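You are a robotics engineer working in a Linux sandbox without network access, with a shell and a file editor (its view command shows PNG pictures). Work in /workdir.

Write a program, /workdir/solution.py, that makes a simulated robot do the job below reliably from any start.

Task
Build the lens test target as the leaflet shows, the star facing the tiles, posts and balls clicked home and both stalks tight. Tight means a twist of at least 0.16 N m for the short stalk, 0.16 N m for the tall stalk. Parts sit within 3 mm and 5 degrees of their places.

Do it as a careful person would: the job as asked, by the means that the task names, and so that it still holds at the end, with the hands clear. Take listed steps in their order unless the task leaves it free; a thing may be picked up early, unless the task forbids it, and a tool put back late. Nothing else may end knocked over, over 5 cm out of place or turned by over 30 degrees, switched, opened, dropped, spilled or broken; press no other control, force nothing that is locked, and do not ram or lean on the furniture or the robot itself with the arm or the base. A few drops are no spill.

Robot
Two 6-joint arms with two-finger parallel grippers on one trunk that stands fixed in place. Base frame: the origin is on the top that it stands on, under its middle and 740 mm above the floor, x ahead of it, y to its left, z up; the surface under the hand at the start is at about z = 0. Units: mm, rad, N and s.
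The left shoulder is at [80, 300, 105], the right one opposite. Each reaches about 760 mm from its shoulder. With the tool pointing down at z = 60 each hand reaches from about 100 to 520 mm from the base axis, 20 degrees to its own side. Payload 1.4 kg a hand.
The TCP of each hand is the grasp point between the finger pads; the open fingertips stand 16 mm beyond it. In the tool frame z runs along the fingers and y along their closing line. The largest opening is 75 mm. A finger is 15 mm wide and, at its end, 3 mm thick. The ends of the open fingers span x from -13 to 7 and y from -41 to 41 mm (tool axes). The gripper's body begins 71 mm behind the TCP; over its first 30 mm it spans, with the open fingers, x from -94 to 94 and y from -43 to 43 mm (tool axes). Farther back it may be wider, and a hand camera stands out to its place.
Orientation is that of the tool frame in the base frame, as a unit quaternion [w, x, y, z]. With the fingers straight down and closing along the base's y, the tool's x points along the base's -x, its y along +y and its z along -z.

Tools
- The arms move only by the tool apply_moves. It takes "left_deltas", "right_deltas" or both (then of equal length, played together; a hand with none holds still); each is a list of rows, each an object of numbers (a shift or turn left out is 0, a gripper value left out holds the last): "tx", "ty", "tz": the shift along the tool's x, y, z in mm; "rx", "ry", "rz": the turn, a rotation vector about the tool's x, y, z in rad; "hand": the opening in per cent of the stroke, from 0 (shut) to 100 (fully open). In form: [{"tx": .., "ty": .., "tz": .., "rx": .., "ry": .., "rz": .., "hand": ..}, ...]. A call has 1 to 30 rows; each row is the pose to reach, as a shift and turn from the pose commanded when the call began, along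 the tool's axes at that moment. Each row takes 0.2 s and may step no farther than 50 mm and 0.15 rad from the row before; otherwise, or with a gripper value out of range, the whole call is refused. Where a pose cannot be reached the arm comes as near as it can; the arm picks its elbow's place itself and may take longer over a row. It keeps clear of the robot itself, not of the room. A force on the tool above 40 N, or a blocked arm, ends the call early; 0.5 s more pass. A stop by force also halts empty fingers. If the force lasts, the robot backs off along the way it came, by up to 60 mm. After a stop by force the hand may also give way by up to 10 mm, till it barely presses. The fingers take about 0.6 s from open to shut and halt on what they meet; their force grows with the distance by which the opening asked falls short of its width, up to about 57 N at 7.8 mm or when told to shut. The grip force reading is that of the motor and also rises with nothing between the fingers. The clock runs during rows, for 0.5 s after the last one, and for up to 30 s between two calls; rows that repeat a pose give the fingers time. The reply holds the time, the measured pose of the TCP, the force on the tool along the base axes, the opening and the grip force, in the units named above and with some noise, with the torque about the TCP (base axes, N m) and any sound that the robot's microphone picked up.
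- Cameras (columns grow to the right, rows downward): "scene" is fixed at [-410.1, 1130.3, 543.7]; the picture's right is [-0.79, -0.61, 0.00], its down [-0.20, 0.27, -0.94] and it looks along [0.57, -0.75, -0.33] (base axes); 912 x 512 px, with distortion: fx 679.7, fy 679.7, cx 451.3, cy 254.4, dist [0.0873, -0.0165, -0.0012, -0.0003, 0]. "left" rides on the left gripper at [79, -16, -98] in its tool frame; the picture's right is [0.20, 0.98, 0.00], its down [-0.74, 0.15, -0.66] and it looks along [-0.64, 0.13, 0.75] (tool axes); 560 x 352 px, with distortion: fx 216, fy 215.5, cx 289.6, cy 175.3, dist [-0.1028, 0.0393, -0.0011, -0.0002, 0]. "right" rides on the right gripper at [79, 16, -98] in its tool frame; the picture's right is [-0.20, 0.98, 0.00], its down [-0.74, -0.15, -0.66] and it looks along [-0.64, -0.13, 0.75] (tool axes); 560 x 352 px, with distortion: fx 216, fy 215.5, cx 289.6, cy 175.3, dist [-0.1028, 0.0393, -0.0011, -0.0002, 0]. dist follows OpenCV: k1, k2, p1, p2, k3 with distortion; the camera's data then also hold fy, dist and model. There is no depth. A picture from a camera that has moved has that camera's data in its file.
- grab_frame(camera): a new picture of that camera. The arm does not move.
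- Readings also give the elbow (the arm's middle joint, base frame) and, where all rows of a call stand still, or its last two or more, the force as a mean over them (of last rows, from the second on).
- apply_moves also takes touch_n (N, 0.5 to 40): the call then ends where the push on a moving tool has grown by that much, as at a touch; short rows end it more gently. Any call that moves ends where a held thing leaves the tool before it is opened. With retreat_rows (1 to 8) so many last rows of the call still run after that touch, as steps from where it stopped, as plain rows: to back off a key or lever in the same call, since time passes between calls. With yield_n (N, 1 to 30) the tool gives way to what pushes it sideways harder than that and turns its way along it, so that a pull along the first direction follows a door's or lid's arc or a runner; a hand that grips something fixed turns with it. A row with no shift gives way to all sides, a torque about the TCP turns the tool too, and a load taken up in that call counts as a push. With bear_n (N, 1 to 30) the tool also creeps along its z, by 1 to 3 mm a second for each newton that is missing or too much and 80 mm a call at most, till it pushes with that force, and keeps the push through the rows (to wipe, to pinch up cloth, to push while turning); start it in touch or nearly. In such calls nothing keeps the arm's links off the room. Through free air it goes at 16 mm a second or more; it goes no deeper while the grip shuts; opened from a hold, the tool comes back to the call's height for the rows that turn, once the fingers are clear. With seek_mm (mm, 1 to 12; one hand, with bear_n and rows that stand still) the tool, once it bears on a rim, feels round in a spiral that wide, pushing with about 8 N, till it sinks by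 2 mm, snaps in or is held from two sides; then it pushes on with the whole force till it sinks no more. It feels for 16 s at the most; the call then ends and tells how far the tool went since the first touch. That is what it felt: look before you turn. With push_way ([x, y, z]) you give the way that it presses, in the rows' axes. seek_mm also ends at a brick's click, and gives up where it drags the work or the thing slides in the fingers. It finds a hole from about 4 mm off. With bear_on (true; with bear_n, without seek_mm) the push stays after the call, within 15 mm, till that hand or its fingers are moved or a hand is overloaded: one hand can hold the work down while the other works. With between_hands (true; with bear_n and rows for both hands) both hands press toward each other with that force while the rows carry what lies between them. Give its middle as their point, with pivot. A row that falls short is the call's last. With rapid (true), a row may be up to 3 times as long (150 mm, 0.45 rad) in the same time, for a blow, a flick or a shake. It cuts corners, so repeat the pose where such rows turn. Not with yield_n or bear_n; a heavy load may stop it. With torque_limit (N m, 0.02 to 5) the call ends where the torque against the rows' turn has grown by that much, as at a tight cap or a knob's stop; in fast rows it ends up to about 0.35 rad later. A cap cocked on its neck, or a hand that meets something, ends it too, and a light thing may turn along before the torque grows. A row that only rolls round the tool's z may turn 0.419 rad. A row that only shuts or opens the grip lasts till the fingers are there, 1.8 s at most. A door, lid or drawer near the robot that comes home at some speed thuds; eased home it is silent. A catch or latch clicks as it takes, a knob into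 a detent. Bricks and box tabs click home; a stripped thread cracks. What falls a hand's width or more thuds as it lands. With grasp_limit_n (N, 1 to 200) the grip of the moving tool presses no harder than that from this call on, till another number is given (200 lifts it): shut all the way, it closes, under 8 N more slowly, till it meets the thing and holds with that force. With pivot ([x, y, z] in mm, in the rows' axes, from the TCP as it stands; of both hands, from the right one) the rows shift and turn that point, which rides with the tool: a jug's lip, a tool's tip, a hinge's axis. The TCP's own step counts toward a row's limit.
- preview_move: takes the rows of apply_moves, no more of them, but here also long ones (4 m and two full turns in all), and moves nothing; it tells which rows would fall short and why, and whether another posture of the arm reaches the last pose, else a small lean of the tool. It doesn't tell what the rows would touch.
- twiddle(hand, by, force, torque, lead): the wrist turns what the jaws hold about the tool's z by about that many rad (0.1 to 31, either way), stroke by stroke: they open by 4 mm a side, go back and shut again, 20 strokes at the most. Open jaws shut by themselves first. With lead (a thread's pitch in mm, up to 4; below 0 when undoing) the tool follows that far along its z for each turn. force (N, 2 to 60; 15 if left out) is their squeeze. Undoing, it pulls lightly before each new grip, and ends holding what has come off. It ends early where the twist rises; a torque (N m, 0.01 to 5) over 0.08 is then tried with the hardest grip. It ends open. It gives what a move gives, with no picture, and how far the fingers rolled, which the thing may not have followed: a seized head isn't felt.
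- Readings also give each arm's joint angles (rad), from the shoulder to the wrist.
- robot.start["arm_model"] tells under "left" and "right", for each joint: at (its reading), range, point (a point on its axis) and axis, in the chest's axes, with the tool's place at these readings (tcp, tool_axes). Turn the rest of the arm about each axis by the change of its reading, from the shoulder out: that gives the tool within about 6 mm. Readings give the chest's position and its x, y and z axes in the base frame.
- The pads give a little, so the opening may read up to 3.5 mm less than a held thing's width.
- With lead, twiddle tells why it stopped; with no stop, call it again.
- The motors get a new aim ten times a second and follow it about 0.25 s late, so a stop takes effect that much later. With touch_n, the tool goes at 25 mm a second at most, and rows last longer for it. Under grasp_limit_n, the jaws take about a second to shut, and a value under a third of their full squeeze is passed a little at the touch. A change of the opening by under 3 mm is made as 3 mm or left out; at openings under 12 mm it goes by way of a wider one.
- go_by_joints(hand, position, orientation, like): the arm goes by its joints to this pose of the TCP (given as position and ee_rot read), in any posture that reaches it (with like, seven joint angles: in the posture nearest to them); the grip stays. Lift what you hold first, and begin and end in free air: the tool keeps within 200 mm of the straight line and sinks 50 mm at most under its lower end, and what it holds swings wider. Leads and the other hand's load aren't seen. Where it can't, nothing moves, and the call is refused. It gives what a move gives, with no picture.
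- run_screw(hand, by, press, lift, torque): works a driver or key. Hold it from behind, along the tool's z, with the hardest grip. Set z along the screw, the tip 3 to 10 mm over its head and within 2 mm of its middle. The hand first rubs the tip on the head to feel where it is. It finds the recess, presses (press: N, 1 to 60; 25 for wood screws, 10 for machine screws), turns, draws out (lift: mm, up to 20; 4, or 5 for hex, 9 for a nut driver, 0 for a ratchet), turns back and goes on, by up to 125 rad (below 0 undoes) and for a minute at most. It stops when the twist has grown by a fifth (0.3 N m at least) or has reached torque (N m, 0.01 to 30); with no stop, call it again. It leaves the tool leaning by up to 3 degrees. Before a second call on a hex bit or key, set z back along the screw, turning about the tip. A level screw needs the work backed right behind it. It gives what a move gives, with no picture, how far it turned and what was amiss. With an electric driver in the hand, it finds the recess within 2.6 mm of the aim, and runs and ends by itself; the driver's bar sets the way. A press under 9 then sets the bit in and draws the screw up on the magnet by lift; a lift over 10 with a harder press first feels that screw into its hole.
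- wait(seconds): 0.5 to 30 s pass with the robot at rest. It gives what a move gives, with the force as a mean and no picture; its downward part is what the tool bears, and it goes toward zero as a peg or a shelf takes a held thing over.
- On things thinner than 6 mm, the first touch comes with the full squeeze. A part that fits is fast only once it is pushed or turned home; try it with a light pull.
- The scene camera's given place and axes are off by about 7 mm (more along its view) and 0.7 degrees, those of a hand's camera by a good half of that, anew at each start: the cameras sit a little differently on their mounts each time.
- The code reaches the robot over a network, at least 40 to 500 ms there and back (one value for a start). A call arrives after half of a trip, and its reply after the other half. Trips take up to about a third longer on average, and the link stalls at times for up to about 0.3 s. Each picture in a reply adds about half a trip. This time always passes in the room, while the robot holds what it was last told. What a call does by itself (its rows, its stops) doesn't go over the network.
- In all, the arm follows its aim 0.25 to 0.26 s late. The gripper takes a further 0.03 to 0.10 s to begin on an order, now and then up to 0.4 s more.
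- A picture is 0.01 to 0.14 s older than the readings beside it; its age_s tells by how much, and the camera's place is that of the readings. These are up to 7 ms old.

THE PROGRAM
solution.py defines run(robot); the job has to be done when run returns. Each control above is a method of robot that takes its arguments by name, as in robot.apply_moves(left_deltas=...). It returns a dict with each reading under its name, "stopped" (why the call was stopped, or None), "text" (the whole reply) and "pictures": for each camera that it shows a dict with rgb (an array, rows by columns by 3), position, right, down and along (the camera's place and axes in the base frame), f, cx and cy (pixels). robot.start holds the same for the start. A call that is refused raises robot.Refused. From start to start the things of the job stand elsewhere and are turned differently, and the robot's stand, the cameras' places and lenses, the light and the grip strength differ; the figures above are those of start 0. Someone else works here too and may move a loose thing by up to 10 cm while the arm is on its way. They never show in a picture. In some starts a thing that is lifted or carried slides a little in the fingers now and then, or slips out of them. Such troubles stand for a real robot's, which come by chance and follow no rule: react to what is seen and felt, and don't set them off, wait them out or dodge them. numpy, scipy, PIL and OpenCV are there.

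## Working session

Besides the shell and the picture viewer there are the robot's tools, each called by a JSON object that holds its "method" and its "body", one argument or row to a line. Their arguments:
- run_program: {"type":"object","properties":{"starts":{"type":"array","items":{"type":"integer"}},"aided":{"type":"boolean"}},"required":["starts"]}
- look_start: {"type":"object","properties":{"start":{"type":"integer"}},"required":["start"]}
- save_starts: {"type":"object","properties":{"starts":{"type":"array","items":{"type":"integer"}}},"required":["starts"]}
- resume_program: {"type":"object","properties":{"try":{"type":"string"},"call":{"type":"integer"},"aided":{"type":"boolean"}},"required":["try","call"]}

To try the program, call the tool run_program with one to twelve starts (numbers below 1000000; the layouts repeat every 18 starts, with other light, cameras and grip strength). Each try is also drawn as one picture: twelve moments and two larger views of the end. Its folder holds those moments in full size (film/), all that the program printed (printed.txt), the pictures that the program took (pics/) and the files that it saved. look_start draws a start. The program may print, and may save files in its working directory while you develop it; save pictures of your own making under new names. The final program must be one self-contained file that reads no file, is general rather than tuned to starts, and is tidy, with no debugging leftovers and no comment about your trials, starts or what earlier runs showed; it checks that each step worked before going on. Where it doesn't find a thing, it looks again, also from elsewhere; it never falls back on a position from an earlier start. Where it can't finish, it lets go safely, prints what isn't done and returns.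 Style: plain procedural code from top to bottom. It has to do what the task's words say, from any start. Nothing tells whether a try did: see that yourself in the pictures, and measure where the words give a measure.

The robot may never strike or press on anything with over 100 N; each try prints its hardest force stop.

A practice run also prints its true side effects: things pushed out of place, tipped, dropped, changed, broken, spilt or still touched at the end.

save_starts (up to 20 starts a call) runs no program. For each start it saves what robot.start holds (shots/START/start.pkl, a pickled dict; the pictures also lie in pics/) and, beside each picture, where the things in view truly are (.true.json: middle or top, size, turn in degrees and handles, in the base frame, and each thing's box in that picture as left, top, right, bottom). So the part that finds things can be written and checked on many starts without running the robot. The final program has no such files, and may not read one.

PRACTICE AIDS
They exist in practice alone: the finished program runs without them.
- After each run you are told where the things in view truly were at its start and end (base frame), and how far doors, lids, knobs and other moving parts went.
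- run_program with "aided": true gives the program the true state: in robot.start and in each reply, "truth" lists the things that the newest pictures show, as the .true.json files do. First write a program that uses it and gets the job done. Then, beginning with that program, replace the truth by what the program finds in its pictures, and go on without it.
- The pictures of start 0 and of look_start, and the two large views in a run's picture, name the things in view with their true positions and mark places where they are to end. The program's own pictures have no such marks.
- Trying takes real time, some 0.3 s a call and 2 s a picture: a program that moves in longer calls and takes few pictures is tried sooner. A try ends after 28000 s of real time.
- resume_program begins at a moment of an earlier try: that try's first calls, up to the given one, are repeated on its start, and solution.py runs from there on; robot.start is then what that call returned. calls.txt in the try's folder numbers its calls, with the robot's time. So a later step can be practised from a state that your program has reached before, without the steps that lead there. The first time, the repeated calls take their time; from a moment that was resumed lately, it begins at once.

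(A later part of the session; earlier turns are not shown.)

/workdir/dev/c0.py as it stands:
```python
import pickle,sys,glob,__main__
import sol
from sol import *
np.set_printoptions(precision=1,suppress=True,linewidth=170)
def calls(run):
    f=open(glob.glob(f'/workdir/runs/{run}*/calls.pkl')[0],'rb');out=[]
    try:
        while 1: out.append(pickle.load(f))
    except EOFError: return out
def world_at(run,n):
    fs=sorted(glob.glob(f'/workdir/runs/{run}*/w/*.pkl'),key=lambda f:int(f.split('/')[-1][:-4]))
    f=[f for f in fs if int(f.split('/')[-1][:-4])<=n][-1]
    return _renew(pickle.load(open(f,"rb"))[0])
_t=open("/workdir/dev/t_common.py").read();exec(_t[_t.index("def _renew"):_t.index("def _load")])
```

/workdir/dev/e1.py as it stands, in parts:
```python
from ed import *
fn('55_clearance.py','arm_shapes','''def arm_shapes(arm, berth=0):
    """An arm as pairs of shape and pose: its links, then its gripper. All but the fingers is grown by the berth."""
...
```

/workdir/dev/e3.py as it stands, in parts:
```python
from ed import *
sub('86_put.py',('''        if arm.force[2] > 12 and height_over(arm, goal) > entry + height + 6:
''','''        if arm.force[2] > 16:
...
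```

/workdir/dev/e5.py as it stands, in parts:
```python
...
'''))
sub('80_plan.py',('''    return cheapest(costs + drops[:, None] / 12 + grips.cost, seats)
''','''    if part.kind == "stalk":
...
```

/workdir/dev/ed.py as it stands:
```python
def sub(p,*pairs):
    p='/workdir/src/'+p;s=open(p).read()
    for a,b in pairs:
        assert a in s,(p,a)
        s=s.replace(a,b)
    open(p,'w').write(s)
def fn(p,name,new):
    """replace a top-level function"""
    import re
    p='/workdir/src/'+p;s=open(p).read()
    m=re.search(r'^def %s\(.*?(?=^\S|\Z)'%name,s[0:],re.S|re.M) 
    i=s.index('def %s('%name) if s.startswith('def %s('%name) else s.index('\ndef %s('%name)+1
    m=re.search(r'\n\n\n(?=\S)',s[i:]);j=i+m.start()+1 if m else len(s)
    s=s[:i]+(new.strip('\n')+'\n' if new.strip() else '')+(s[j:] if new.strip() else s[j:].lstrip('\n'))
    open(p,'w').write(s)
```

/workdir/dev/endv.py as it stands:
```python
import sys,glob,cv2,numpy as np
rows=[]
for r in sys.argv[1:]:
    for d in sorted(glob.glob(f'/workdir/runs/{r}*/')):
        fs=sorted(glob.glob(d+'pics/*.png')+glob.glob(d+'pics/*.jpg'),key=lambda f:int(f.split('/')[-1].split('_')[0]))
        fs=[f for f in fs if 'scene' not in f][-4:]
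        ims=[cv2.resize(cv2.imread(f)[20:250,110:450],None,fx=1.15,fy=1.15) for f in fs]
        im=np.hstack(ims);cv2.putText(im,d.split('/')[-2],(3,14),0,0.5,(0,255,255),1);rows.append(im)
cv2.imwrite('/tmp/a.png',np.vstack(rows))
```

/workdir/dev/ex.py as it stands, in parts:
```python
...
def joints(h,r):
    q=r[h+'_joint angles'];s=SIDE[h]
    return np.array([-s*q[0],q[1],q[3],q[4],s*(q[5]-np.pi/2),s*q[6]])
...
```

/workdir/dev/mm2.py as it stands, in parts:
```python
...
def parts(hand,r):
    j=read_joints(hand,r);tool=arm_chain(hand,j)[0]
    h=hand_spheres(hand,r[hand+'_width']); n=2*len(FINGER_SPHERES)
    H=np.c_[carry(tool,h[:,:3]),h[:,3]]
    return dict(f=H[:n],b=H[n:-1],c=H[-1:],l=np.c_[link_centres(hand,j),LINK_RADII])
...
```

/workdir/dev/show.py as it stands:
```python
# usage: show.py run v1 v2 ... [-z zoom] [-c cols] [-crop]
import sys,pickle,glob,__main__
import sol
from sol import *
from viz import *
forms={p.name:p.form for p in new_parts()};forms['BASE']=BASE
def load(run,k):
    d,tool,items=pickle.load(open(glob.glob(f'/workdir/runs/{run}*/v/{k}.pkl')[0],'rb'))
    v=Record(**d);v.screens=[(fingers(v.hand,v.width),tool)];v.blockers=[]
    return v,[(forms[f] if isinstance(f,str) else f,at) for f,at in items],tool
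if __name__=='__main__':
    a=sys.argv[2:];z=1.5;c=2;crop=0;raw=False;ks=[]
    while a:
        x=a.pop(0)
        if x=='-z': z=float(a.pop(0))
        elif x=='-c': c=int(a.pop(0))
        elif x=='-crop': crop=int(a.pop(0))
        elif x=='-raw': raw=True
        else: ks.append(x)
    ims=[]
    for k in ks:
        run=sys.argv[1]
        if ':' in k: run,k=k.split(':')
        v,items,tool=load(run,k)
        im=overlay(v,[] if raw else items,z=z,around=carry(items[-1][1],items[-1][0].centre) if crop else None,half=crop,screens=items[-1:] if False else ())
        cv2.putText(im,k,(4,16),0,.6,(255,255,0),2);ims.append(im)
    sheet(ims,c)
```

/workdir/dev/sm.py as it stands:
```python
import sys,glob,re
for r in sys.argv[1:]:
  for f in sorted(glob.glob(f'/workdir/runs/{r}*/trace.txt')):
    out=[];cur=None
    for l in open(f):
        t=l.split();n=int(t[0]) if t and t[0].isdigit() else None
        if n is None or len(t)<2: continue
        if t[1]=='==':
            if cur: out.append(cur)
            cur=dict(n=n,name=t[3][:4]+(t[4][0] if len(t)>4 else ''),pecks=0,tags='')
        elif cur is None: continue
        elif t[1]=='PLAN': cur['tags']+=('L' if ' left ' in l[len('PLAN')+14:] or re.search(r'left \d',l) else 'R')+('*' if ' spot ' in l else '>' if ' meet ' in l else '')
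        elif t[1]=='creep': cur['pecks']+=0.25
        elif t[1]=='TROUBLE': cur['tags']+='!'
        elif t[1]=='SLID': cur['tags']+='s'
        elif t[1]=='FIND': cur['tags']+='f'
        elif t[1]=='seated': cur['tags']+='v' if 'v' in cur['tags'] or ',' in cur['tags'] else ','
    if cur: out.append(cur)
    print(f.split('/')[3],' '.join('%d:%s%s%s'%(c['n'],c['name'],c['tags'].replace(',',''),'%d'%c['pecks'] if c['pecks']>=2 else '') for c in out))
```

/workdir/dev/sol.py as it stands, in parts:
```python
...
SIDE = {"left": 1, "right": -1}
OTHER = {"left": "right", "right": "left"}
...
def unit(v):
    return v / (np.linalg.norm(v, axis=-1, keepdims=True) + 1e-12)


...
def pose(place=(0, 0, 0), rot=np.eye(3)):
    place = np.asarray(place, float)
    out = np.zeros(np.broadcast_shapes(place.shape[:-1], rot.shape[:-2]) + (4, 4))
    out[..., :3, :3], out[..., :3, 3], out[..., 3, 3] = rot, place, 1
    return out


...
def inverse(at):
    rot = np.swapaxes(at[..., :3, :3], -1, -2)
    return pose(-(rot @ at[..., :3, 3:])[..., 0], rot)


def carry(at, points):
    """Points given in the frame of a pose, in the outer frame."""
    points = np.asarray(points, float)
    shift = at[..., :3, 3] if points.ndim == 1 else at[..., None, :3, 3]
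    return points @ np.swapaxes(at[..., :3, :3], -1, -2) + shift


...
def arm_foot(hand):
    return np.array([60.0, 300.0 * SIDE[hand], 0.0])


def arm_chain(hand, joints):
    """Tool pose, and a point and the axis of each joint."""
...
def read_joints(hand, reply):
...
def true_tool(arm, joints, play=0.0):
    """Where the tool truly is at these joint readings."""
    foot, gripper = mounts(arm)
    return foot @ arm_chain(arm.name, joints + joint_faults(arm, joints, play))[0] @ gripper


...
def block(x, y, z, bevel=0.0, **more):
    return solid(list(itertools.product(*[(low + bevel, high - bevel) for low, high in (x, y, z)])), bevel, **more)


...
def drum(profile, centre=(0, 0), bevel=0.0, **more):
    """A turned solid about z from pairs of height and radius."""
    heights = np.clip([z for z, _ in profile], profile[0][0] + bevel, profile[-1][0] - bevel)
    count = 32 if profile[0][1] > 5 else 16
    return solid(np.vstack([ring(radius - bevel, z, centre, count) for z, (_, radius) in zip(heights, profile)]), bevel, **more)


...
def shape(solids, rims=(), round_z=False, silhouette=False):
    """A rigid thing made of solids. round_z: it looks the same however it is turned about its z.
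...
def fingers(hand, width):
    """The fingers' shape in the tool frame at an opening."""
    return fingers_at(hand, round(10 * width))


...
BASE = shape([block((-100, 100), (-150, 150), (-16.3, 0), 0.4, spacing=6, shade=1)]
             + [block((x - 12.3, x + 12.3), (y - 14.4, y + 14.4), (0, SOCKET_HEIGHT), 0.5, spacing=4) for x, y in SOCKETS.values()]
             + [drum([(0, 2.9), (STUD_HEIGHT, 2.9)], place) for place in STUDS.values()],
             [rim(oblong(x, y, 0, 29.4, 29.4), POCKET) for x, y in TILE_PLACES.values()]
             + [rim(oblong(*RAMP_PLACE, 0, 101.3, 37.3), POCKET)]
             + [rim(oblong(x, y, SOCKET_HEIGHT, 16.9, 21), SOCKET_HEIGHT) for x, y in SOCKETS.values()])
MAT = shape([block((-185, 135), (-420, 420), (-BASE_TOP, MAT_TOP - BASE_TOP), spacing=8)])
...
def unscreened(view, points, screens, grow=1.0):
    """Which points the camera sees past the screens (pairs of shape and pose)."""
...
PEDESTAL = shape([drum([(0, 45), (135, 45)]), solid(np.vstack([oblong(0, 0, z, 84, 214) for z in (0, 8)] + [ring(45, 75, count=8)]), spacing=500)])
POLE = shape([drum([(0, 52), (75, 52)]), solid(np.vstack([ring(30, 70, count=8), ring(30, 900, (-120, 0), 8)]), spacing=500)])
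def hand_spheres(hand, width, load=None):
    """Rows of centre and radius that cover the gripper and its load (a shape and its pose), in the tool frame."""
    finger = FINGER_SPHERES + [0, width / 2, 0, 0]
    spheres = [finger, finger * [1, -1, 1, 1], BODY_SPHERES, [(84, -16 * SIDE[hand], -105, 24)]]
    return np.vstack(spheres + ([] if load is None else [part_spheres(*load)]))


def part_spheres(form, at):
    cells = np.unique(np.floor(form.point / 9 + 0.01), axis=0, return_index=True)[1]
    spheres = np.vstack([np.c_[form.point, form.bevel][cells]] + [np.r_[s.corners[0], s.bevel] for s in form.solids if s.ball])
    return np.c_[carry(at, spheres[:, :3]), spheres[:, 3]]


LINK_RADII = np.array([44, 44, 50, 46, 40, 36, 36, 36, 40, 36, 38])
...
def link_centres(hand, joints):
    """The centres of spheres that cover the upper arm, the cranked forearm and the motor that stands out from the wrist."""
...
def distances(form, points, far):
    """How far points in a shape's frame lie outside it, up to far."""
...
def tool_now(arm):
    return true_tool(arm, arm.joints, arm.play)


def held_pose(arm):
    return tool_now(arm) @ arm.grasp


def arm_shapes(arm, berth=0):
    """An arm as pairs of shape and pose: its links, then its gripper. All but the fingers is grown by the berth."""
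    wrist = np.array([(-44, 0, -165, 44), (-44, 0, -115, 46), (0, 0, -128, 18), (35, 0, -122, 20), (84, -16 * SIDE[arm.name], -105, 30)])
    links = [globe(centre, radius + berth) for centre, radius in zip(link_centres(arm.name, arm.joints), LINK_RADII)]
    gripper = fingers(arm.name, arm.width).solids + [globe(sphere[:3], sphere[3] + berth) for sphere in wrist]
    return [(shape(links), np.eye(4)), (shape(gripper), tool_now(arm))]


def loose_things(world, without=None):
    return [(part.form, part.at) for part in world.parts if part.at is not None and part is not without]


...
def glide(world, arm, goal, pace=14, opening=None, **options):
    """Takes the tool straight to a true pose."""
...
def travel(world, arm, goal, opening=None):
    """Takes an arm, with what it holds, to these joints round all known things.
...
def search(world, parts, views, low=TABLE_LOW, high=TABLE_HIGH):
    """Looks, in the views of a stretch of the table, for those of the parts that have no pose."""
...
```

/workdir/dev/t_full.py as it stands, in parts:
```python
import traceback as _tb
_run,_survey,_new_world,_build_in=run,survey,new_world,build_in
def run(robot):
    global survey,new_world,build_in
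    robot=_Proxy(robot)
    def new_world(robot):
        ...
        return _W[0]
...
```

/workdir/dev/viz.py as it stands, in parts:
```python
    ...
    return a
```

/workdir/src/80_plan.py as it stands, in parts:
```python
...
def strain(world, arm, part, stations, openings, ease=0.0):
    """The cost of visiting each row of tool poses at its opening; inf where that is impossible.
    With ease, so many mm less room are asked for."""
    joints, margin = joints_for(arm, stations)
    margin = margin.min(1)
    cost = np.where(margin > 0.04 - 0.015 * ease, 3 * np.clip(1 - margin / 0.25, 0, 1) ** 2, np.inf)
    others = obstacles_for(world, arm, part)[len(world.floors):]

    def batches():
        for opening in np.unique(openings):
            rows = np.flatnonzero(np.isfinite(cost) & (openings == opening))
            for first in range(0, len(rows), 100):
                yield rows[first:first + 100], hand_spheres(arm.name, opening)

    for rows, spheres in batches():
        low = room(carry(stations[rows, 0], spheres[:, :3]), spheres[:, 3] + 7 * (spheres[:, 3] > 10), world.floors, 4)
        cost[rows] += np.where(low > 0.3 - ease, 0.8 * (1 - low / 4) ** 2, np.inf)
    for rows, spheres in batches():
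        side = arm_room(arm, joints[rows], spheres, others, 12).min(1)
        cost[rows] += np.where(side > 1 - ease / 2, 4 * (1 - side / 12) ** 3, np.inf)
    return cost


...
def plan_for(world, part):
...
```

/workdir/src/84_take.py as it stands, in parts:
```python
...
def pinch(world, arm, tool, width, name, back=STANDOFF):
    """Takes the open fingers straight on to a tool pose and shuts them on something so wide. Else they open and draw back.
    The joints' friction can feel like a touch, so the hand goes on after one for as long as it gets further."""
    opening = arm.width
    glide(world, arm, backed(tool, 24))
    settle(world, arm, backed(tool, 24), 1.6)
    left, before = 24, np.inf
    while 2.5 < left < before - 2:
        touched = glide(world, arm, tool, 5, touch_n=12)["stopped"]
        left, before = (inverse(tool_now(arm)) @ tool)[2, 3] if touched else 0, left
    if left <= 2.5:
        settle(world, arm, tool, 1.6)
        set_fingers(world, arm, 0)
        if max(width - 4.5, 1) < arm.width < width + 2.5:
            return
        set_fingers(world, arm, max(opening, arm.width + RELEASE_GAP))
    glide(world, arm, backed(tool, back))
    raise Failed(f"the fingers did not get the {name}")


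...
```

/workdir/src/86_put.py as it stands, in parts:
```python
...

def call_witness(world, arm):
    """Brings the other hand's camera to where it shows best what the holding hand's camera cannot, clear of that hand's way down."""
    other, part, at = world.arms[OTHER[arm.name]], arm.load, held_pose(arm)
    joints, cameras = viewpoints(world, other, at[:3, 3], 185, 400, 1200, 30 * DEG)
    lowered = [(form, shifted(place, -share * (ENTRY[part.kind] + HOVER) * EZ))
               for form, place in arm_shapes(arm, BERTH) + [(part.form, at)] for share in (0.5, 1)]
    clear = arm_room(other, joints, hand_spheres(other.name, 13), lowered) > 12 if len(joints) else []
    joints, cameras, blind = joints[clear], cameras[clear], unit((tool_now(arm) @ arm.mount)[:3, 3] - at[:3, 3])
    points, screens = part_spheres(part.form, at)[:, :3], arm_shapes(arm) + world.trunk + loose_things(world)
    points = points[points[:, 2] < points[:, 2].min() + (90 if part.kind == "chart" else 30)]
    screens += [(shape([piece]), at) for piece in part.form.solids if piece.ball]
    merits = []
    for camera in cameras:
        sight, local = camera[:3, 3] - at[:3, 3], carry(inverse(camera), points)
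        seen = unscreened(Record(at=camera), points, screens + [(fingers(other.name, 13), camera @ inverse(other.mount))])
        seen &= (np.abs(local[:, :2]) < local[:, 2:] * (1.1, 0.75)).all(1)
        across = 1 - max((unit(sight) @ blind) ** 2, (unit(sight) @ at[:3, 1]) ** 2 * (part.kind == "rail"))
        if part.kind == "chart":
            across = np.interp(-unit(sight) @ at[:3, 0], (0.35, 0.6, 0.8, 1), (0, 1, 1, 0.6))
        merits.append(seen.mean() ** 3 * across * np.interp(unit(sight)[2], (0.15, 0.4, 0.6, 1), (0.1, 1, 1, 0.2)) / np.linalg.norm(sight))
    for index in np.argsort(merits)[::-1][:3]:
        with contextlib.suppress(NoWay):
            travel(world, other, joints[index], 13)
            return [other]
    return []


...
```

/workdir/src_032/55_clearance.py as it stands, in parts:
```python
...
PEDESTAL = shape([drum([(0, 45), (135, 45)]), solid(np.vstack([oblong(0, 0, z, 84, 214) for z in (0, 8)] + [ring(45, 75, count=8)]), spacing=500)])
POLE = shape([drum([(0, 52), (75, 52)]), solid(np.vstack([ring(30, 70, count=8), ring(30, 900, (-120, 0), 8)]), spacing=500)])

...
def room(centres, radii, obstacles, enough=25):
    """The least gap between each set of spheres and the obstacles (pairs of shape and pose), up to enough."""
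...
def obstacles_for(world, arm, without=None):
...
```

```bash
cd /workdir/dev; python3 - <<'EOF'
from ed import *
sub('86_put.py',('''    joints, cameras, blind = joints[clear], cameras[clear], unit((tool_now(arm) @ arm.mount)[:3, 3] - at[:3, 3])
    points, screens = part_spheres(part.form, at)[:, :3], arm_shapes(arm) + world.trunk + loose_things(world)
    points = points[points[:, 2] < points[:, 2].min() + (90 if part.kind == "chart" else 30)]
    screens += [(shape([piece]), at) for piece in part.form.solids if piece.ball]
    merits = []
    for camera in cameras:
        sight, local = camera[:3, 3] - at[:3, 3], carry(inverse(camera), points)
        seen = unscreened(Record(at=camera), points, screens + [(fingers(other.name, 13), camera @ inverse(other.mount))])
        seen &= (np.abs(local[:, :2]) < local[:, 2:] * (1.1, 0.75)).all(1)
        across = 1 - max((unit(sight) @ blind) ** 2, (unit(sight) @ at[:3, 1]) ** 2 * (part.kind == "rail"))
        if part.kind == "chart":
            across = np.interp(-unit(sight) @ at[:3, 0], (0.35, 0.6, 0.8, 1), (0, 1, 1, 0.6))
        merits.append(seen.mean() ** 3 * across * np.interp(unit(sight)[2], (0.15, 0.4, 0.6, 1), (0.1, 1, 1, 0.2)) / np.linalg.norm(sight))
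    for index in np.argsort(merits)[::-1][:3]:
        with contextlib.suppress(NoWay):
            travel(world, other, joints[index], 13)
''','''    for index in np.argsort(witness_merits(world, arm, cameras[clear]))[::-1][:3]:
        with contextlib.suppress(NoWay):
            travel(world, other, joints[clear][index], 13)
'''),('''def call_witness(world, arm):
    """Brings the other hand's camera to where it shows best what the holding hand's camera cannot, clear of that hand's way down."""
''','''def witness_merits(world, arm, cameras):
    """How well each pose of the other hand's camera shows the held part's foot and the base, across the holding hand's line of sight."""
    other, part, at, merits = world.arms[OTHER[arm.name]], arm.load, held_pose(arm), []
    blind, foot = unit((tool_now(arm) @ arm.mount)[:3, 3] - at[:3, 3]), part_spheres(part.form, at)[:, :3]
    foot = foot[foot[:, 2] < foot[:, 2].min() + (90 if part.kind == "chart" else 30)]
    points, globes = np.vstack([foot, carry(world.base, BASE.point[::20])]), [(shape([s]), at) for s in part.form.solids if s.ball]
    screens = arm_shapes(arm) + world.trunk + loose_things(world) + globes
    for camera in cameras:
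        sight, local = camera[:3, 3] - at[:3, 3], carry(inverse(camera), points)
        seen = unscreened(Record(at=camera), points, screens + [(fingers(other.name, 13), camera @ inverse(other.mount))])
        seen &= (np.abs(local[:, :2]) < local[:, 2:] * (1.1, 0.75)).all(1)
        across = 1 - max((unit(sight) @ blind) ** 2, (unit(sight) @ at[:3, 1]) ** 2 * (part.kind == "rail"))
        if part.kind == "chart":
            across = np.interp(-unit(sight) @ at[:3, 0], (0.35, 0.6, 0.8, 1), (0, 1, 1, 0.6))
        slant = np.interp(unit(sight)[2], (0.15, 0.4, 0.6, 1), (0.1, 1, 1, 0.2))
        merits.append(seen[:len(foot)].mean() ** 3 * (0.2 + seen[len(foot):].mean()) * across * slant / np.linalg.norm(sight))
    return merits


def call_witness(world, arm):
    """Brings the other hand's camera to where it shows best what the holding hand's camera cannot, clear of that hand's way down."""
'''))
EOF
python3 build.py; export OMP_NUM_THREADS=1; (python3 p2.py 0 1 2 3 4 5 6 7 8 > /tmp/p2a.txt 2>&1 &) ; python3 p2.py 9 10 11 12 13 14 15 16 17 > /tmp/p2b.txt 2>&1; sleep 20; cat /tmp/p2a.txt /tmp/p2b.txt
```

```text
0 27s [373. 130.] rip:R w331, lep:L w286, stc:R w238, rar:L w335, rar:R w323, shs:L>r175 w218, tas:L>r69 w222, mib:R w254, grb:R w214
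1 28s [371. -15.] rip:R w339, lep:R w359, stc:L> w271, rar:R w306, rar:R w340, shs:Lr175 w266, tas:L>r75 w219, mib:R w200, grb:L w302
2 25s [ 386. -265.] rip:R w321, lep:R w238, stc:L> w320, rar:L> w195, rar:R w346, shs:Rr175 w243, tas:Rr85 w299, grb:R w227
3 20s [375. 135.] rip:R w391, lep:L w342, stc:R w197, rar:L w353, rar:R w313, shs:Lr175 w266, tas:L>r69 w249, mib:R w234, grb:L w214
4 33s [371. -24.] rip:R w258, lep:R w284, stc:L> w284, rar:L w267, rar:R w387, shs:Lr175 w244, tas:Lr75 w228, mib:R w258, grb:R w280
5 27s [374.  28.] rip:R w242, lep:R w264, stc:L> w258, rar:R w303, rar:R w230, shs:Lr175 w242, tas:L>r64 w225, mib:R w220, grb:R w207
6 48s [369.  34.] rip:R w241, lep:R w291, stc:L> w278, rar:L w252, rar:R w315, shs:L>r175 w229, tas:Lr64 w216, mib:R w187, grb:R w194
7 28s [332.  78.] rip:R w205, lep:L w214, stc:R w294, rar:L w246, rar:R w342, shs:L>r175 w269, tas:L>r79 w245, mib:L w251, grb:L w204
8 28s [336. -22.] rip:R w337, lep:R w293, stc:L> w229, rar:R w279, rar:R w381, shs:Lr175 w255, tas:L>r79 w264, mib:R w203, grb:R w190
9 26s [380.  31.] rip:R w241, lep:R w282, stc:L> w238, rar:L w363, rar:R w310, shs:Lr175 w287, tas:Lr64 w209, mib:L w338, grb:R w234
10 59s [383. -75.] rip:R w322, lep:R w231, stc:L> w240, rar:R w359, rar:R w387, shs:L>r175 w192, tas:Lr79 w261, mib:R w258, grb:R w218
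11 33s [377. 131.] rip:R w260, lep:L w371, stc:R w251, rar:L w236, rar:R w240, shs:L>r175 w236, tas:Lr64 w252, mib:R w201, grb:R w199
12 34s [377.  30.] rip:R w287, lep:R w353, stc:L> w212, rar:L w264, rar:R w336, shs:L>r175 w245, tas:L>r64 w246, mib:R w253, grb:L w248
13 33s [370.  18.] rip:R w293, lep:R w289, stc:L> w301, rar:R w307, rar:R w343, shs:L>r175 w274, tas:Lr64 w237, mib:R w202, grb:R w192
14 42s [384.  32.] rip:R w263, lep:R w272, stc:L> w328, rar:L w351, rar:R w374, shs:Lr175 w231, tas:L>r64 w215, mib:R w270, grb:L w290
15 33s [376.  87.] rip:R w255, lep:L w240, stc:L> w266, rar:L w258, rar:R w360, shs:Lr175 w234, tas:Lr64 w240, mib:L w278, grb:R w263
16 47s [379. -68.] rip:R w275, lep:R w252, stc:L> w234, rar:L> w301, rar:R w343, shs:L>r175 w235, tas:L>r74 w253, mib:R w330, grb:R w194
17 27s [377.  80.] rip:R w309, lep:L w216, stc:L> w222, rar:L w320, rar:R w390, shs:L>r175 w240, tas:Lr59 w271, mib:R w189, grb:L w257
```

```bash
cd /workdir/dev; export OMP_NUM_THREADS=1; cat mm.py; grep -h -o "would meet[^;)]*" ../runs/03*/replies.txt | sort | uniq -c; grep -n "would meet" ../runs/032*/trace.txt | cut -c1-330 | head -20
```

```text
from c0 import *
import re
def parts(hand,r):
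    j=read_joints(hand,r);tool=arm_chain(hand,j)[0]
    h=hand_spheres(hand,r[hand+'_width'])
    return np.vstack([np.c_[carry(tool,h[:,:3]),h[:,3]],np.c_[link_centres(hand,j),LINK_RADII]]),len(h),h
for d in sorted(glob.glob('/workdir/runs/0[2-9]*')):
    run=d.split('/')[-1]
    if len(sys.argv)>1 and not any(a in run for a in sys.argv[1:]): continue
    try: C=calls(run)
    except Exception: continue
    last=None
    for n,k,kw,r in C:
        m=re.search(r'(left|right) hand out of reach.*?\((.*?)\)',r.get('text',''))
        if m and 'meet' in m[2]:
            a,na,ha=parts('left',r);b,nb,hb=parts('right',r)
            D=cdist(a[:,:3],b[:,:3])-a[:,3:]-b[:,3];i,j=np.unravel_index(D.argmin(),D.shape)
            s='%s gap %.0f L%s R%s'%(m[1],D.min(),ha[i].round() if i<na else 'link%d'%(i-na),hb[j].round() if j<nb else 'link%d'%(j-nb))
            if last!=n-1: print(run,n,m[2][-60:],s)
            last=n
     22 would meet the other arm
     38 would meet the robot's body
../runs/032_start46/trace.txt:335:379    > apply_moves {} F [1.1 1.9 1.9] w 36.00 right hand out of reach, approached as far as the arm can: row 10 (row 10: the arm would meet the robot's body; short by 6.0 mm and 0.017 rad)|right joints allow a turn about the tool's z of: [2.094, -2.269]
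../runs/032_start46/trace.txt:337:381    > apply_moves {} F [1.1 2.4 1.2] w 36.00 right hand out of reach, approached as far as the arm can: row 1 (row 1: the arm would meet the robot's body; short by 7.0 mm and 0.0 rad)|right joints allow a turn about the tool's z of: [2.094, -2.269]
../runs/032_start46/trace.txt:339:382    > apply_moves {} F [2.1 1.6 1.7] w 36.00 right hand out of reach, approached as far as the arm can: row 1 (row 1: the arm would meet the robot's body; short by 9.0 mm and 0.017 rad)|right joints allow a turn about the tool's z of: [2.094, -2.269]
../runs/032_start46/trace.txt:341:383    > apply_moves {} F [0.6 1.5 0.5] w 36.00 right hand out of reach, approached as far as the arm can: row 1 (row 1: the arm would meet the robot's body; short by 9.0 mm and 0.017 rad)|right joints allow a turn about the tool's z of: [2.094, -2.269]
../runs/032_start46/trace.txt:343:384    > apply_moves {} F [0.8 2.4 2.0] w 36.00 right hand out of reach, approached as far as the arm can: row 1 (row 1: the arm would meet the robot's body; short by 9.0 mm and 0.017 rad)|right joints allow a turn about the tool's z of: [2.094, -2.269]
../runs/032_start46/trace.txt:345:385    > apply_moves {} F [2.0 1.6 0.1] w 36.00 right hand out of reach, approached as far as the arm can: row 1 (row 1: the arm would meet the robot's body; short by 10.0 mm and 0.017 rad)|right joints allow a turn about the tool's z of: [2.094, -2.269]
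../runs/032_start46/trace.txt:347:386    > apply_moves {} F [1.1 1.0 0.3] w 36.00 right hand out of reach, approached as far as the arm can: row 1 (row 1: the arm would meet the robot's body; short by 10.0 mm and 0.017 rad)|right joints allow a turn about the tool's z of: [2.094, -2.269]
../runs/032_start46/trace.txt:348:387    > apply_moves {'touch_n': 12} F [0.6 2.2 0.6] w 36.00 right hand out of reach, approached as far as the arm can: row 1 (row 1: the arm would meet the robot's body; short by 4.0 mm and 0.0 rad)|right joints allow a turn about the tool's z of: [2.094, -2.269]
../runs/032_start46/trace.txt:350:388    > apply_moves {} F [0.7 0.2 0.4] w 36.00 right hand out of reach, approached as far as the arm can: row 1 (row 1: the arm would meet the robot's body; short by 12.0 mm and 0.0 rad)|right joints allow a turn about the tool's z of: [2.094, -2.269]
../runs/032_start46/trace.txt:352:389    > apply_moves {} F [0.3 0.3 0.6] w 36.00 right hand out of reach, approached as far as the arm can: row 1 (row 1: the arm would meet the robot's body; short by 13.0 mm and 0.0 rad)|right joints allow a turn about the tool's z of: [2.094, -2.269]
../runs/032_start46/trace.txt:354:390    > apply_moves {} F [0.2 0.3 0.4] w 36.00 right hand out of reach, approached as far as the arm can: row 1 (row 1: the arm would meet the robot's body; short by 12.0 mm and 0.0 rad)|right joints allow a turn about the tool's z of: [2.094, -2.269]
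../runs/032_start46/trace.txt:356:391    > apply_moves {} F [1.1 0.6 1.0] w 36.00 right hand out of reach, approached as far as the arm can: row 1 (row 1: the arm would meet the robot's body; short by 12.0 mm and 0.0 rad)|right joints allow a turn about the tool's z of: [2.094, -2.269]
../runs/032_start46/trace.txt:358:392    > apply_moves {} F [0.3 0.1 0.3] w 36.00 right hand out of reach, approached as far as the arm can: row 1 (row 1: the arm would meet the robot's body; short by 12.0 mm and 0.0 rad)|right joints allow a turn about the tool's z of: [2.094, -2.269]
../runs/032_start46/trace.txt:359:395    > apply_moves {} F [-0.4 -1.3 -1.5] w 36.00 right hand out of reach, approached as far as the arm can: row 1 (row 1: the arm would meet the robot's body; short by 8.0 mm and 0.017 rad)|right joints allow a turn about the tool's z of: [2.094, -2.269]
```

```bash
cd /workdir/dev; export OMP_NUM_THREADS=1; python3 sm.py 032 | cut -c1-400; python3 endv.py 032
```

```text
032_start36 84:blactLv 112:greytL 132:whittL 153:yelltL 174:purptLs 195:tealtL 215:bluetL 234:greetL 253:redtL 272:righpR 299:leftpL 329:starcR 361:railL 388:rampR 415:shorsR> 509:tallsR> 651:mirrbR 689:greybRvvvvvvvvvvvv 736:end
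032_start37 81:blactLs 100:greytL 120:whittL 141:yelltL 160:purptL 180:tealtL 199:bluetL! 209:bluet! 211:bluet 219:bluetL 238:greetL 257:redtL 276:righpRs 301:leftpR 326:starcR>s! 339:starcs! 349:starcs! 365:starcs! 383:starcs! 397:starcs! 411:starc! 425:starcs! 442:starcs! 453:starcs! 467:end
032_start38 86:blactR! 90:blactfR 119:greytR 138:whittR 157:yelltR 177:purptR 196:tealtR 215:bluetR 235:greetR2 265:redtR 286:righpR 312:leftpR 341:starcR>s8 448:railR> 488:rampR 518:shorsR 604:tallsR 722:mirrbfR*s 775:mirrbR 811:greybRsssvv!6 898:greybffff! 1007:greybffff! 1106:greybffff! 1210:greybffff! 1313:greybffff! 1414:greybffff! 1517:greybffff! 1616:greybffff! 1721:greybffff! 1822:end
032_start39 80:blactLv 109:greytL2 143:whittL 166:yelltL 185:purptLs 205:tealtL 225:bluetL 245:greetL 266:redtL 288:righpR 316:leftpL 343:starcR 376:railL 405:rampR* 420:rampR2 456:shorsL 543:tallsR> 694:mirrbRs!16 833:mirrb 842:mirrbR2 888:greybLsvvvvvvvvvvvv 936:end
032_start40 85:blactL 106:greytL! 108:greytfL 142:whittL 163:yelltL* 179:yelltLs 200:purptL 221:tealtL 240:bluetL 261:greetL 282:redtL 304:righpR 330:leftpR2 369:starcR> 418:railR! 427:railfL! 442:railfR> 495:rampR 523:shorsL* 541:shorsL 624:tallsR* 641:tallsL 773:mirrbR 809:greybR! 813:greybfR! 823:greybfR* 846:greybRvvvvvvvvvvvv 892:end
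032_start46 80:blactR 103:greytL 125:whittL 147:yelltRs 170:purptL 191:tealtL 210:bluetL 229:greetL 249:redtL 268:righpR 294:leftpR 320:starcR>2 376:railR! 395:railfL> 444:rampR* 459:rampR 487:shorsR>s 585:tallsR* 602:tallsL 741:mirrbR 776:greybRvvvvvvvvvvvv 825:end
```

View /tmp/a.png

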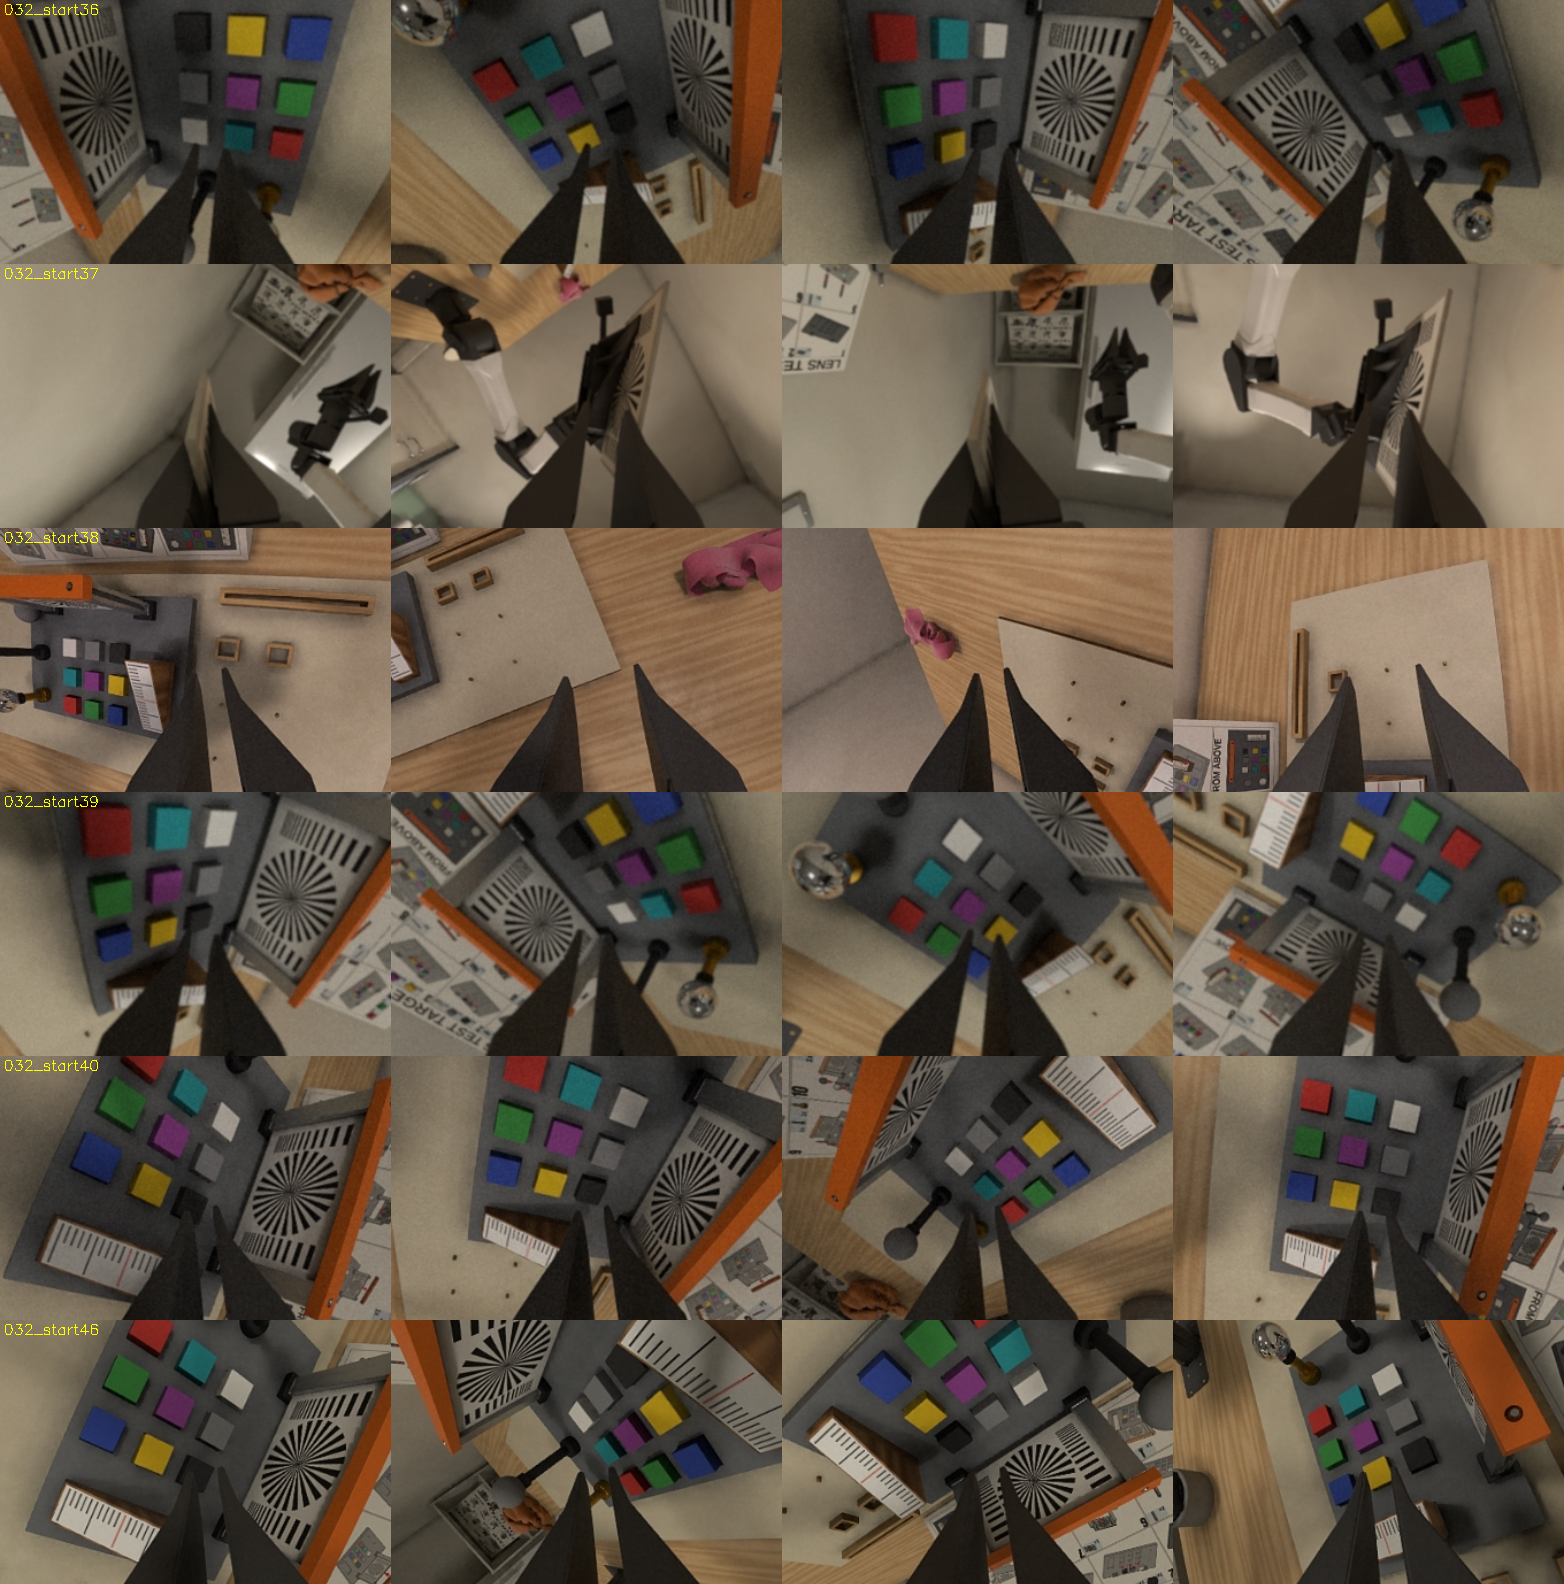

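```bash
cd /workdir/dev; export OMP_NUM_THREADS=1; cat > mb.py <<'EOF'
from c0 import *
import re
trunk=[(POLE,np.eye(4))]+[(PEDESTAL,pose(arm_foot(h))) for h in SIDE]
for d in sorted(glob.glob('/workdir/runs/0[2-9]*')):
    run=d.split('/')[-1]
    if len(sys.argv)>1 and not any(a in run for a in sys.argv[1:]): continue
    try: C=calls(run)
    except Exception: continue
    last=None;least=[]
    for n,k,kw,r in C:
        if 'left_width' not in r or k!='apply_moves': continue
        m=re.search(r'(left|right) hand out of reach.*?\((.*?)\)',r.get('text',''))
        hand='left' if 'left_deltas' in kw else 'right'
        j=read_joints(hand,r);tool=arm_chain(hand,j)[0];h=hand_spheres(hand,r[hand+'_width'])
        S=np.vstack([np.c_[carry(tool,h[:,:3]),h[:,3]],np.c_[link_centres(hand,j),LINK_RADII]])
        G=np.array([distances(f,carry(inverse(at),S[:,:3]),200)-S[:,3] for f,at in trunk]);t,i=np.unravel_index(G.argmin(),G.shape)
        s='%d %s gap %.0f to %d by %s at %s'%(n,hand,G.min(),t,h[i].round() if i<len(h) else 'link%d'%(i-len(h)),S[i,:3].round())
        if m and 'body' in m[2]:
            if last is None or last<n-2: print(run,'MET',s)
            last=n
        else: least.append((G.min(),s))
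    for g,s in sorted(least)[:1]:
        if g<25: print(run,'   ok',s)
EOF
python3 mb.py 027 030 032 026 025
```

```text
026_start18 MET 135 left gap 24 to 1 by [-68.  47. -54.   4.] at [ 83. 386.  69.]
026_start18    ok 22 left gap 20 to 0 by link9 at [ 52.  -4. 333.]
026_start19    ok 22 left gap 19 to 0 by link9 at [ 50.  -4. 333.]
026_start20    ok 22 left gap 15 to 0 by link10 at [ 46. -23. 293.]
026_start22    ok 671 left gap 13 to 0 by link10 at [ 42.  12. 336.]
027_start21    ok 114 left gap 17 to 1 by [  84.  -16. -105.   24.] at [ 42. 384. 154.]
027_start23    ok 22 left gap 17 to 0 by link10 at [ 48. -24. 292.]
027_start24    ok 113 left gap 14 to 1 by link0 at [ 22. 231. 193.]
027_start25    ok 22 left gap 19 to 0 by link9 at [ 51.  -4. 331.]
030_start30    ok 22 left gap 19 to 0 by link9 at [ 50.  -4. 333.]
030_start31    ok 47 right gap 18 to 0 by link10 at [ 49.  25. 292.]
030_start32 MET 398 left gap 26 to 1 by [  84.  -16. -105.   24.] at [ 54. 181.  69.]
030_start32    ok 22 left gap 17 to 0 by link10 at [ 48. -23. 293.]
030_start33    ok 771 left gap 19 to 0 by [  84.  -16. -105.   24.] at [ 19. -64. 149.]
030_start34 MET 109 right gap 14 to 1 by [-7. 25. 14.  1.] at [ 99. 194.  31.]
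030_start34    ok 115 right gap 16 to 1 by [-7. 16. 14.  1.] at [107. 193.  29.]
030_start35 MET 405 left gap 28 to 1 by [  84.  -16. -105.   24.] at [156. 283.  59.]
030_start35    ok 428 left gap 4 to 1 by [-19. -19.   1.   1.] at [106. 192.  12.]
032_start36    ok 658 right gap 14 to 2 by [ 6. 30. 14.  1.] at [  67. -178.   12.]
032_start37    ok 46 right gap 18 to 0 by link10 at [ 49.  25. 292.]
032_start38    ok 22 left gap 17 to 0 by link9 at [ 49.  -1. 333.]
032_start39    ok 172 left gap 17 to 1 by [  84.  -16. -105.   24.] at [ 43. 384. 155.]
032_start40    ok 22 left gap 18 to 0 by link10 at [ 48. -26. 293.]
032_start46 MET 379 right gap 15 to 2 by [  84.   16. -105.   24.] at [  80. -198.   71.]
032_start46 MET 395 right gap 15 to 2 by [  84.   16. -105.   24.] at [  80. -198.   71.]
032_start46    ok 393 right gap 15 to 2 by [  84.   16. -105.   24.] at [  80. -198.   71.]
```

```bash
cd /workdir/dev; export OMP_NUM_THREADS=1; python3 - <<'EOF'
from ed import *
sub('55_clearance.py',('''POLE = shape(''','''# The robot is apt to halt a hand that comes into this zone round a pedestal.
KEEP_OFF = shape([drum([(20, 76), (90, 76)]), block((-46, 46), (-111, 111), (25, 66), spacing=500)])
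POLE = shape('''))
sub('80_plan.py',('''        cost[rows] += np.where(side > 1 - ease / 2, 4 * (1 - side / 12) ** 3, np.inf)
''','''        cost[rows] += np.where(side > 1 - ease / 2, 4 * (1 - side / 12) ** 3, np.inf)
        cost[rows] -= room(carry(stations[rows], spheres[:, :3]), spheres[:, 3], zones, 0).min(1).clip(-12) / 2
'''),('''    others = obstacles_for(world, arm, part)[len(world.floors):]
''','''    others, zones = obstacles_for(world, arm, part)[len(world.floors):], [(KEEP_OFF, pose(arm_foot(hand))) for hand in SIDE]
'''))
EOF
python3 build.py; python3 - <<'EOF'
from c0 import *
for run,n in (('032_start46',376),('032_start40',418),('030_start32',394),('030_start35',400)):
    w=world_at(run,n);p=w.parts[12];pl=plan_for(w,p);t=p.at@pl.grip
    h=hand_spheres(pl.arm.name,pl.opening)
    print(run,pl.arm.name,round(pl.cost,1),bool(pl.passing),pl.spot is not None,t[:3,3],t[:3,2],room(carry(t,h[:,:3])[None],h[:,3],[(KEEP_OFF,pose(arm_foot(x))) for x in SIDE]))
EOF
W=200 ./tr.sh 032_start40 418 445 | cut -c1-220 | head -40
```

```text
032_start46 left 5.3 True False [191.4 -13.2  24.6] [-0.2 -0.6 -0.8] [25.]
032_start40 right 4.4 False False [116.6  -9.6  17.3] [-0.   0.6 -0.8] [23.]
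030_start32 left 2.7 False False [149.8  25.4  19.1] [ 0.4 -0.6 -0.7] [25.]
030_start35 left 1.9 False False [158.  133.3  20. ] [-0.3 -0.5 -0.8] [20.9]
418 base 0.72 238 [0.6 0.8 0.8 0.2 0 0.1] <v89>
418 base 0.64 507 [-1.0 0.1 -0.4 0.1 0 -0.1] <v90>
418 seated star chart 0.91 545 <v91>
418 miss star chart [-0.3 -1.1 0.6 0.1 -0.2 0.1]
418 == saved rail
418 PLAN rail right 3.02 direct [0.0 29.8 17.3] [0 -0.6 -0.8]
418 get clear 1
423 spot rail 0.44 0.78 [0.4 3.1 -1.1 0.4 -1.4 0.4] <v92>
424   settle [0.7 -0.1 -0.8] [0.3 0.4 -0.1]
425    > {'touch_n': 12} F [2.1 0.9 3.6] w 36.00 stopped in row 5 (right hand): TOUCH
426    > {'touch_n': 12} F [-0.4 -2.8 1.9] w 36.00 stopped in row 1 (right hand): TOUCH
427 TROUBLE rail the fingers did not get the rail
427 == saved rail
437 FIND rail 0 4 [116.4 20.6 0]
437 PLAN rail left 3.21 direct [0 -29.8 17.3] [0.0 0.6 -0.8]
439 spot rail 0.74 0.93 [-0.4 -0.8 -0.5 0 -0.2 -0.3] <v93>
440   settle [0.7 0.2 -0.9] [0.0 -0.2 0.3]
441    > {'touch_n': 12} F [-0.7 -4.2 5.9] w 36.00 stopped in row 2 (left hand): TOUCH
442 TROUBLE rail the fingers did not get the rail
442 == saved rail
```

```bash
cd /workdir/dev; export OMP_NUM_THREADS=1; python3 - <<'EOF'
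from c0 import *
C=calls('032_start40')
for n,hand in ((424,'right'),(425,'right'),(426,'right'),(440,'left'),(441,'left')):
    w=world_at('032_start40',443);arm=w.arms[hand];r=C[n-1][3];j=read_joints(hand,r);t=true_tool(arm,j)
    h=hand_spheres(hand,36);P=carry(t,h[:,:3]);i=(P[:,2]-h[:,3]).argmin()
    print(n,t[:3,3],t[:3,2],'lowest',P[i],h[i],r[hand+'_force'],r[hand+'_moment'],len(C[n-1][2].get(hand+'_deltas',[])),'mat',room(P[None],h[:,3],[(MAT,w.mat)]),room(P[None],h[:,3],w.trunk))
EOF
grep -c "did not get" ../runs/03*/trace.txt; python3 show.py 032_start40 92 93 -z 1.5
```

```text
424 [116.1 -22.1  35. ] [-0.   0.6 -0.8] lowest [ 95.5 -18.8  19.8] [ 6.  20.9 14.   1. ] [0.2, -0.9, 2.0] [-0.04, 0.04, 0.08] 2 mat [25.] [21.7]
425 [116.8  -9.6  17.6] [-0.   0.6 -0.8] lowest [96.  -6.1  2.5] [ 6.  20.9 14.   1. ] [2.1, 0.9, 3.6] [-0.08, 0.1, 0.05] 5 mat [25.] [16.6]
426 [116.9  -9.5  17.6] [-0.   0.6 -0.8] lowest [96.1 -6.1  2.5] [ 6.  20.9 14.   1. ] [-0.4, -2.8, 1.9] [-0.05, 0.07, 0.04] 1 mat [25.] [16.7]
440 [113.3  64.8  36. ] [ 0.  -0.6 -0.8] lowest [134.3  61.   21.4] [ 6.  20.9 14.   1. ] [0.9, 1.6, 4.9] [0.79, 0.18, -0.1] 2 mat [25.] [12.1]
441 [114.8  66.   34.9] [ 0.  -0.6 -0.8] lowest [94.2 60.9 20.2] [  6.  -20.9  14.    1. ] [-0.7, -4.2, 5.9] [0.81, 0.05, 0.12] 5 mat [25.] [11.6]
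../runs/030_start30/trace.txt:0
../runs/030_start31/trace.txt:0
../runs/030_start32/trace.txt:1
../runs/030_start33/trace.txt:0
../runs/030_start34/trace.txt:0
../runs/030_start35/trace.txt:2
../runs/031_start35/trace.txt:0
../runs/032_start36/trace.txt:0
../runs/032_start37/trace.txt:9
../runs/032_start38/trace.txt:0
../runs/032_start39/trace.txt:0
../runs/032_start40/trace.txt:2
../runs/032_start46/trace.txt:1
```

View /tmp/a.png

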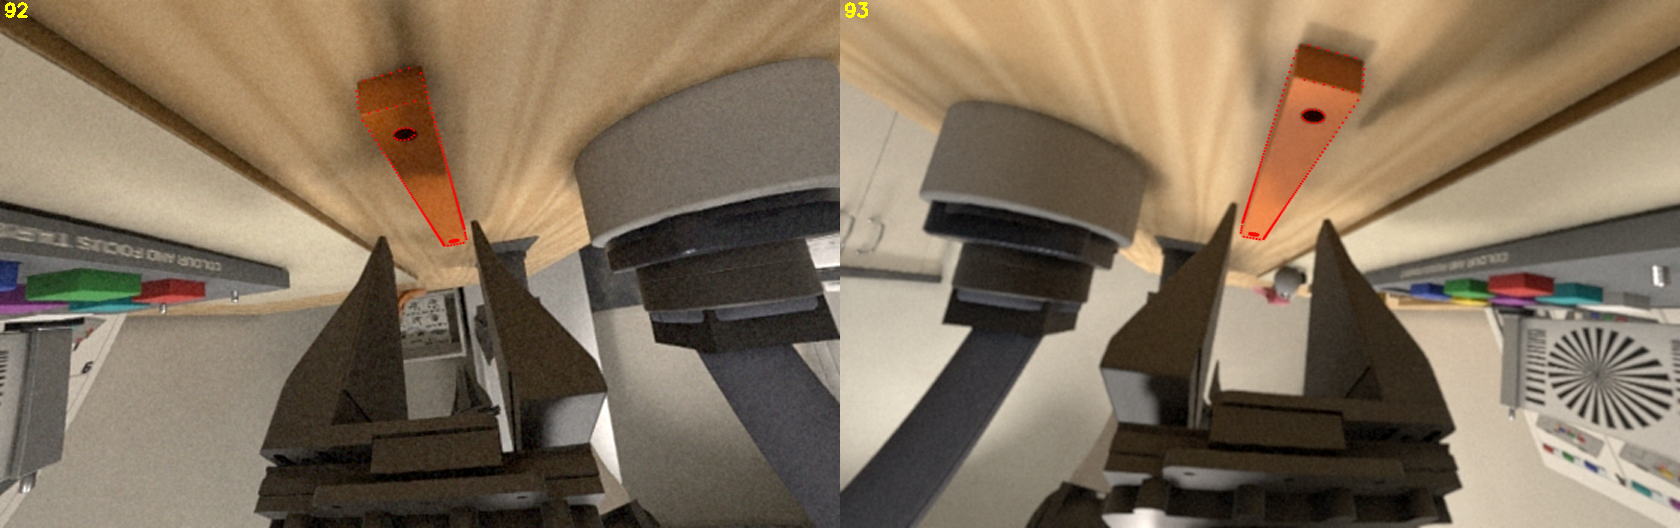

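```bash
cd /workdir/dev; export OMP_NUM_THREADS=1; python3 - <<'EOF'
from ed import *
sub('84_take.py',('''    left, before = 24, np.inf
    while 2.5 < left < before - 2:
        touched = glide(world, arm, tool, 5, touch_n=12)["stopped"]
        left, before = (inverse(tool_now(arm)) @ tool)[2, 3] if touched else 0, left
    if left <= 2.5:
''','''    left, stalls = 24, 0
    while left > 2.5 and stalls < 2:
        touched = glide(world, arm, tool, 5, touch_n=12)["stopped"]
        left, before = (inverse(tool_now(arm)) @ tool)[2, 3] if touched else 0, left
        stalls += left > before - 2
    if left < 4:
'''))
EOF
echo '{}' > cfg.json; python3 build.py t_common.py t_full.py
```

```text
(no output)
```

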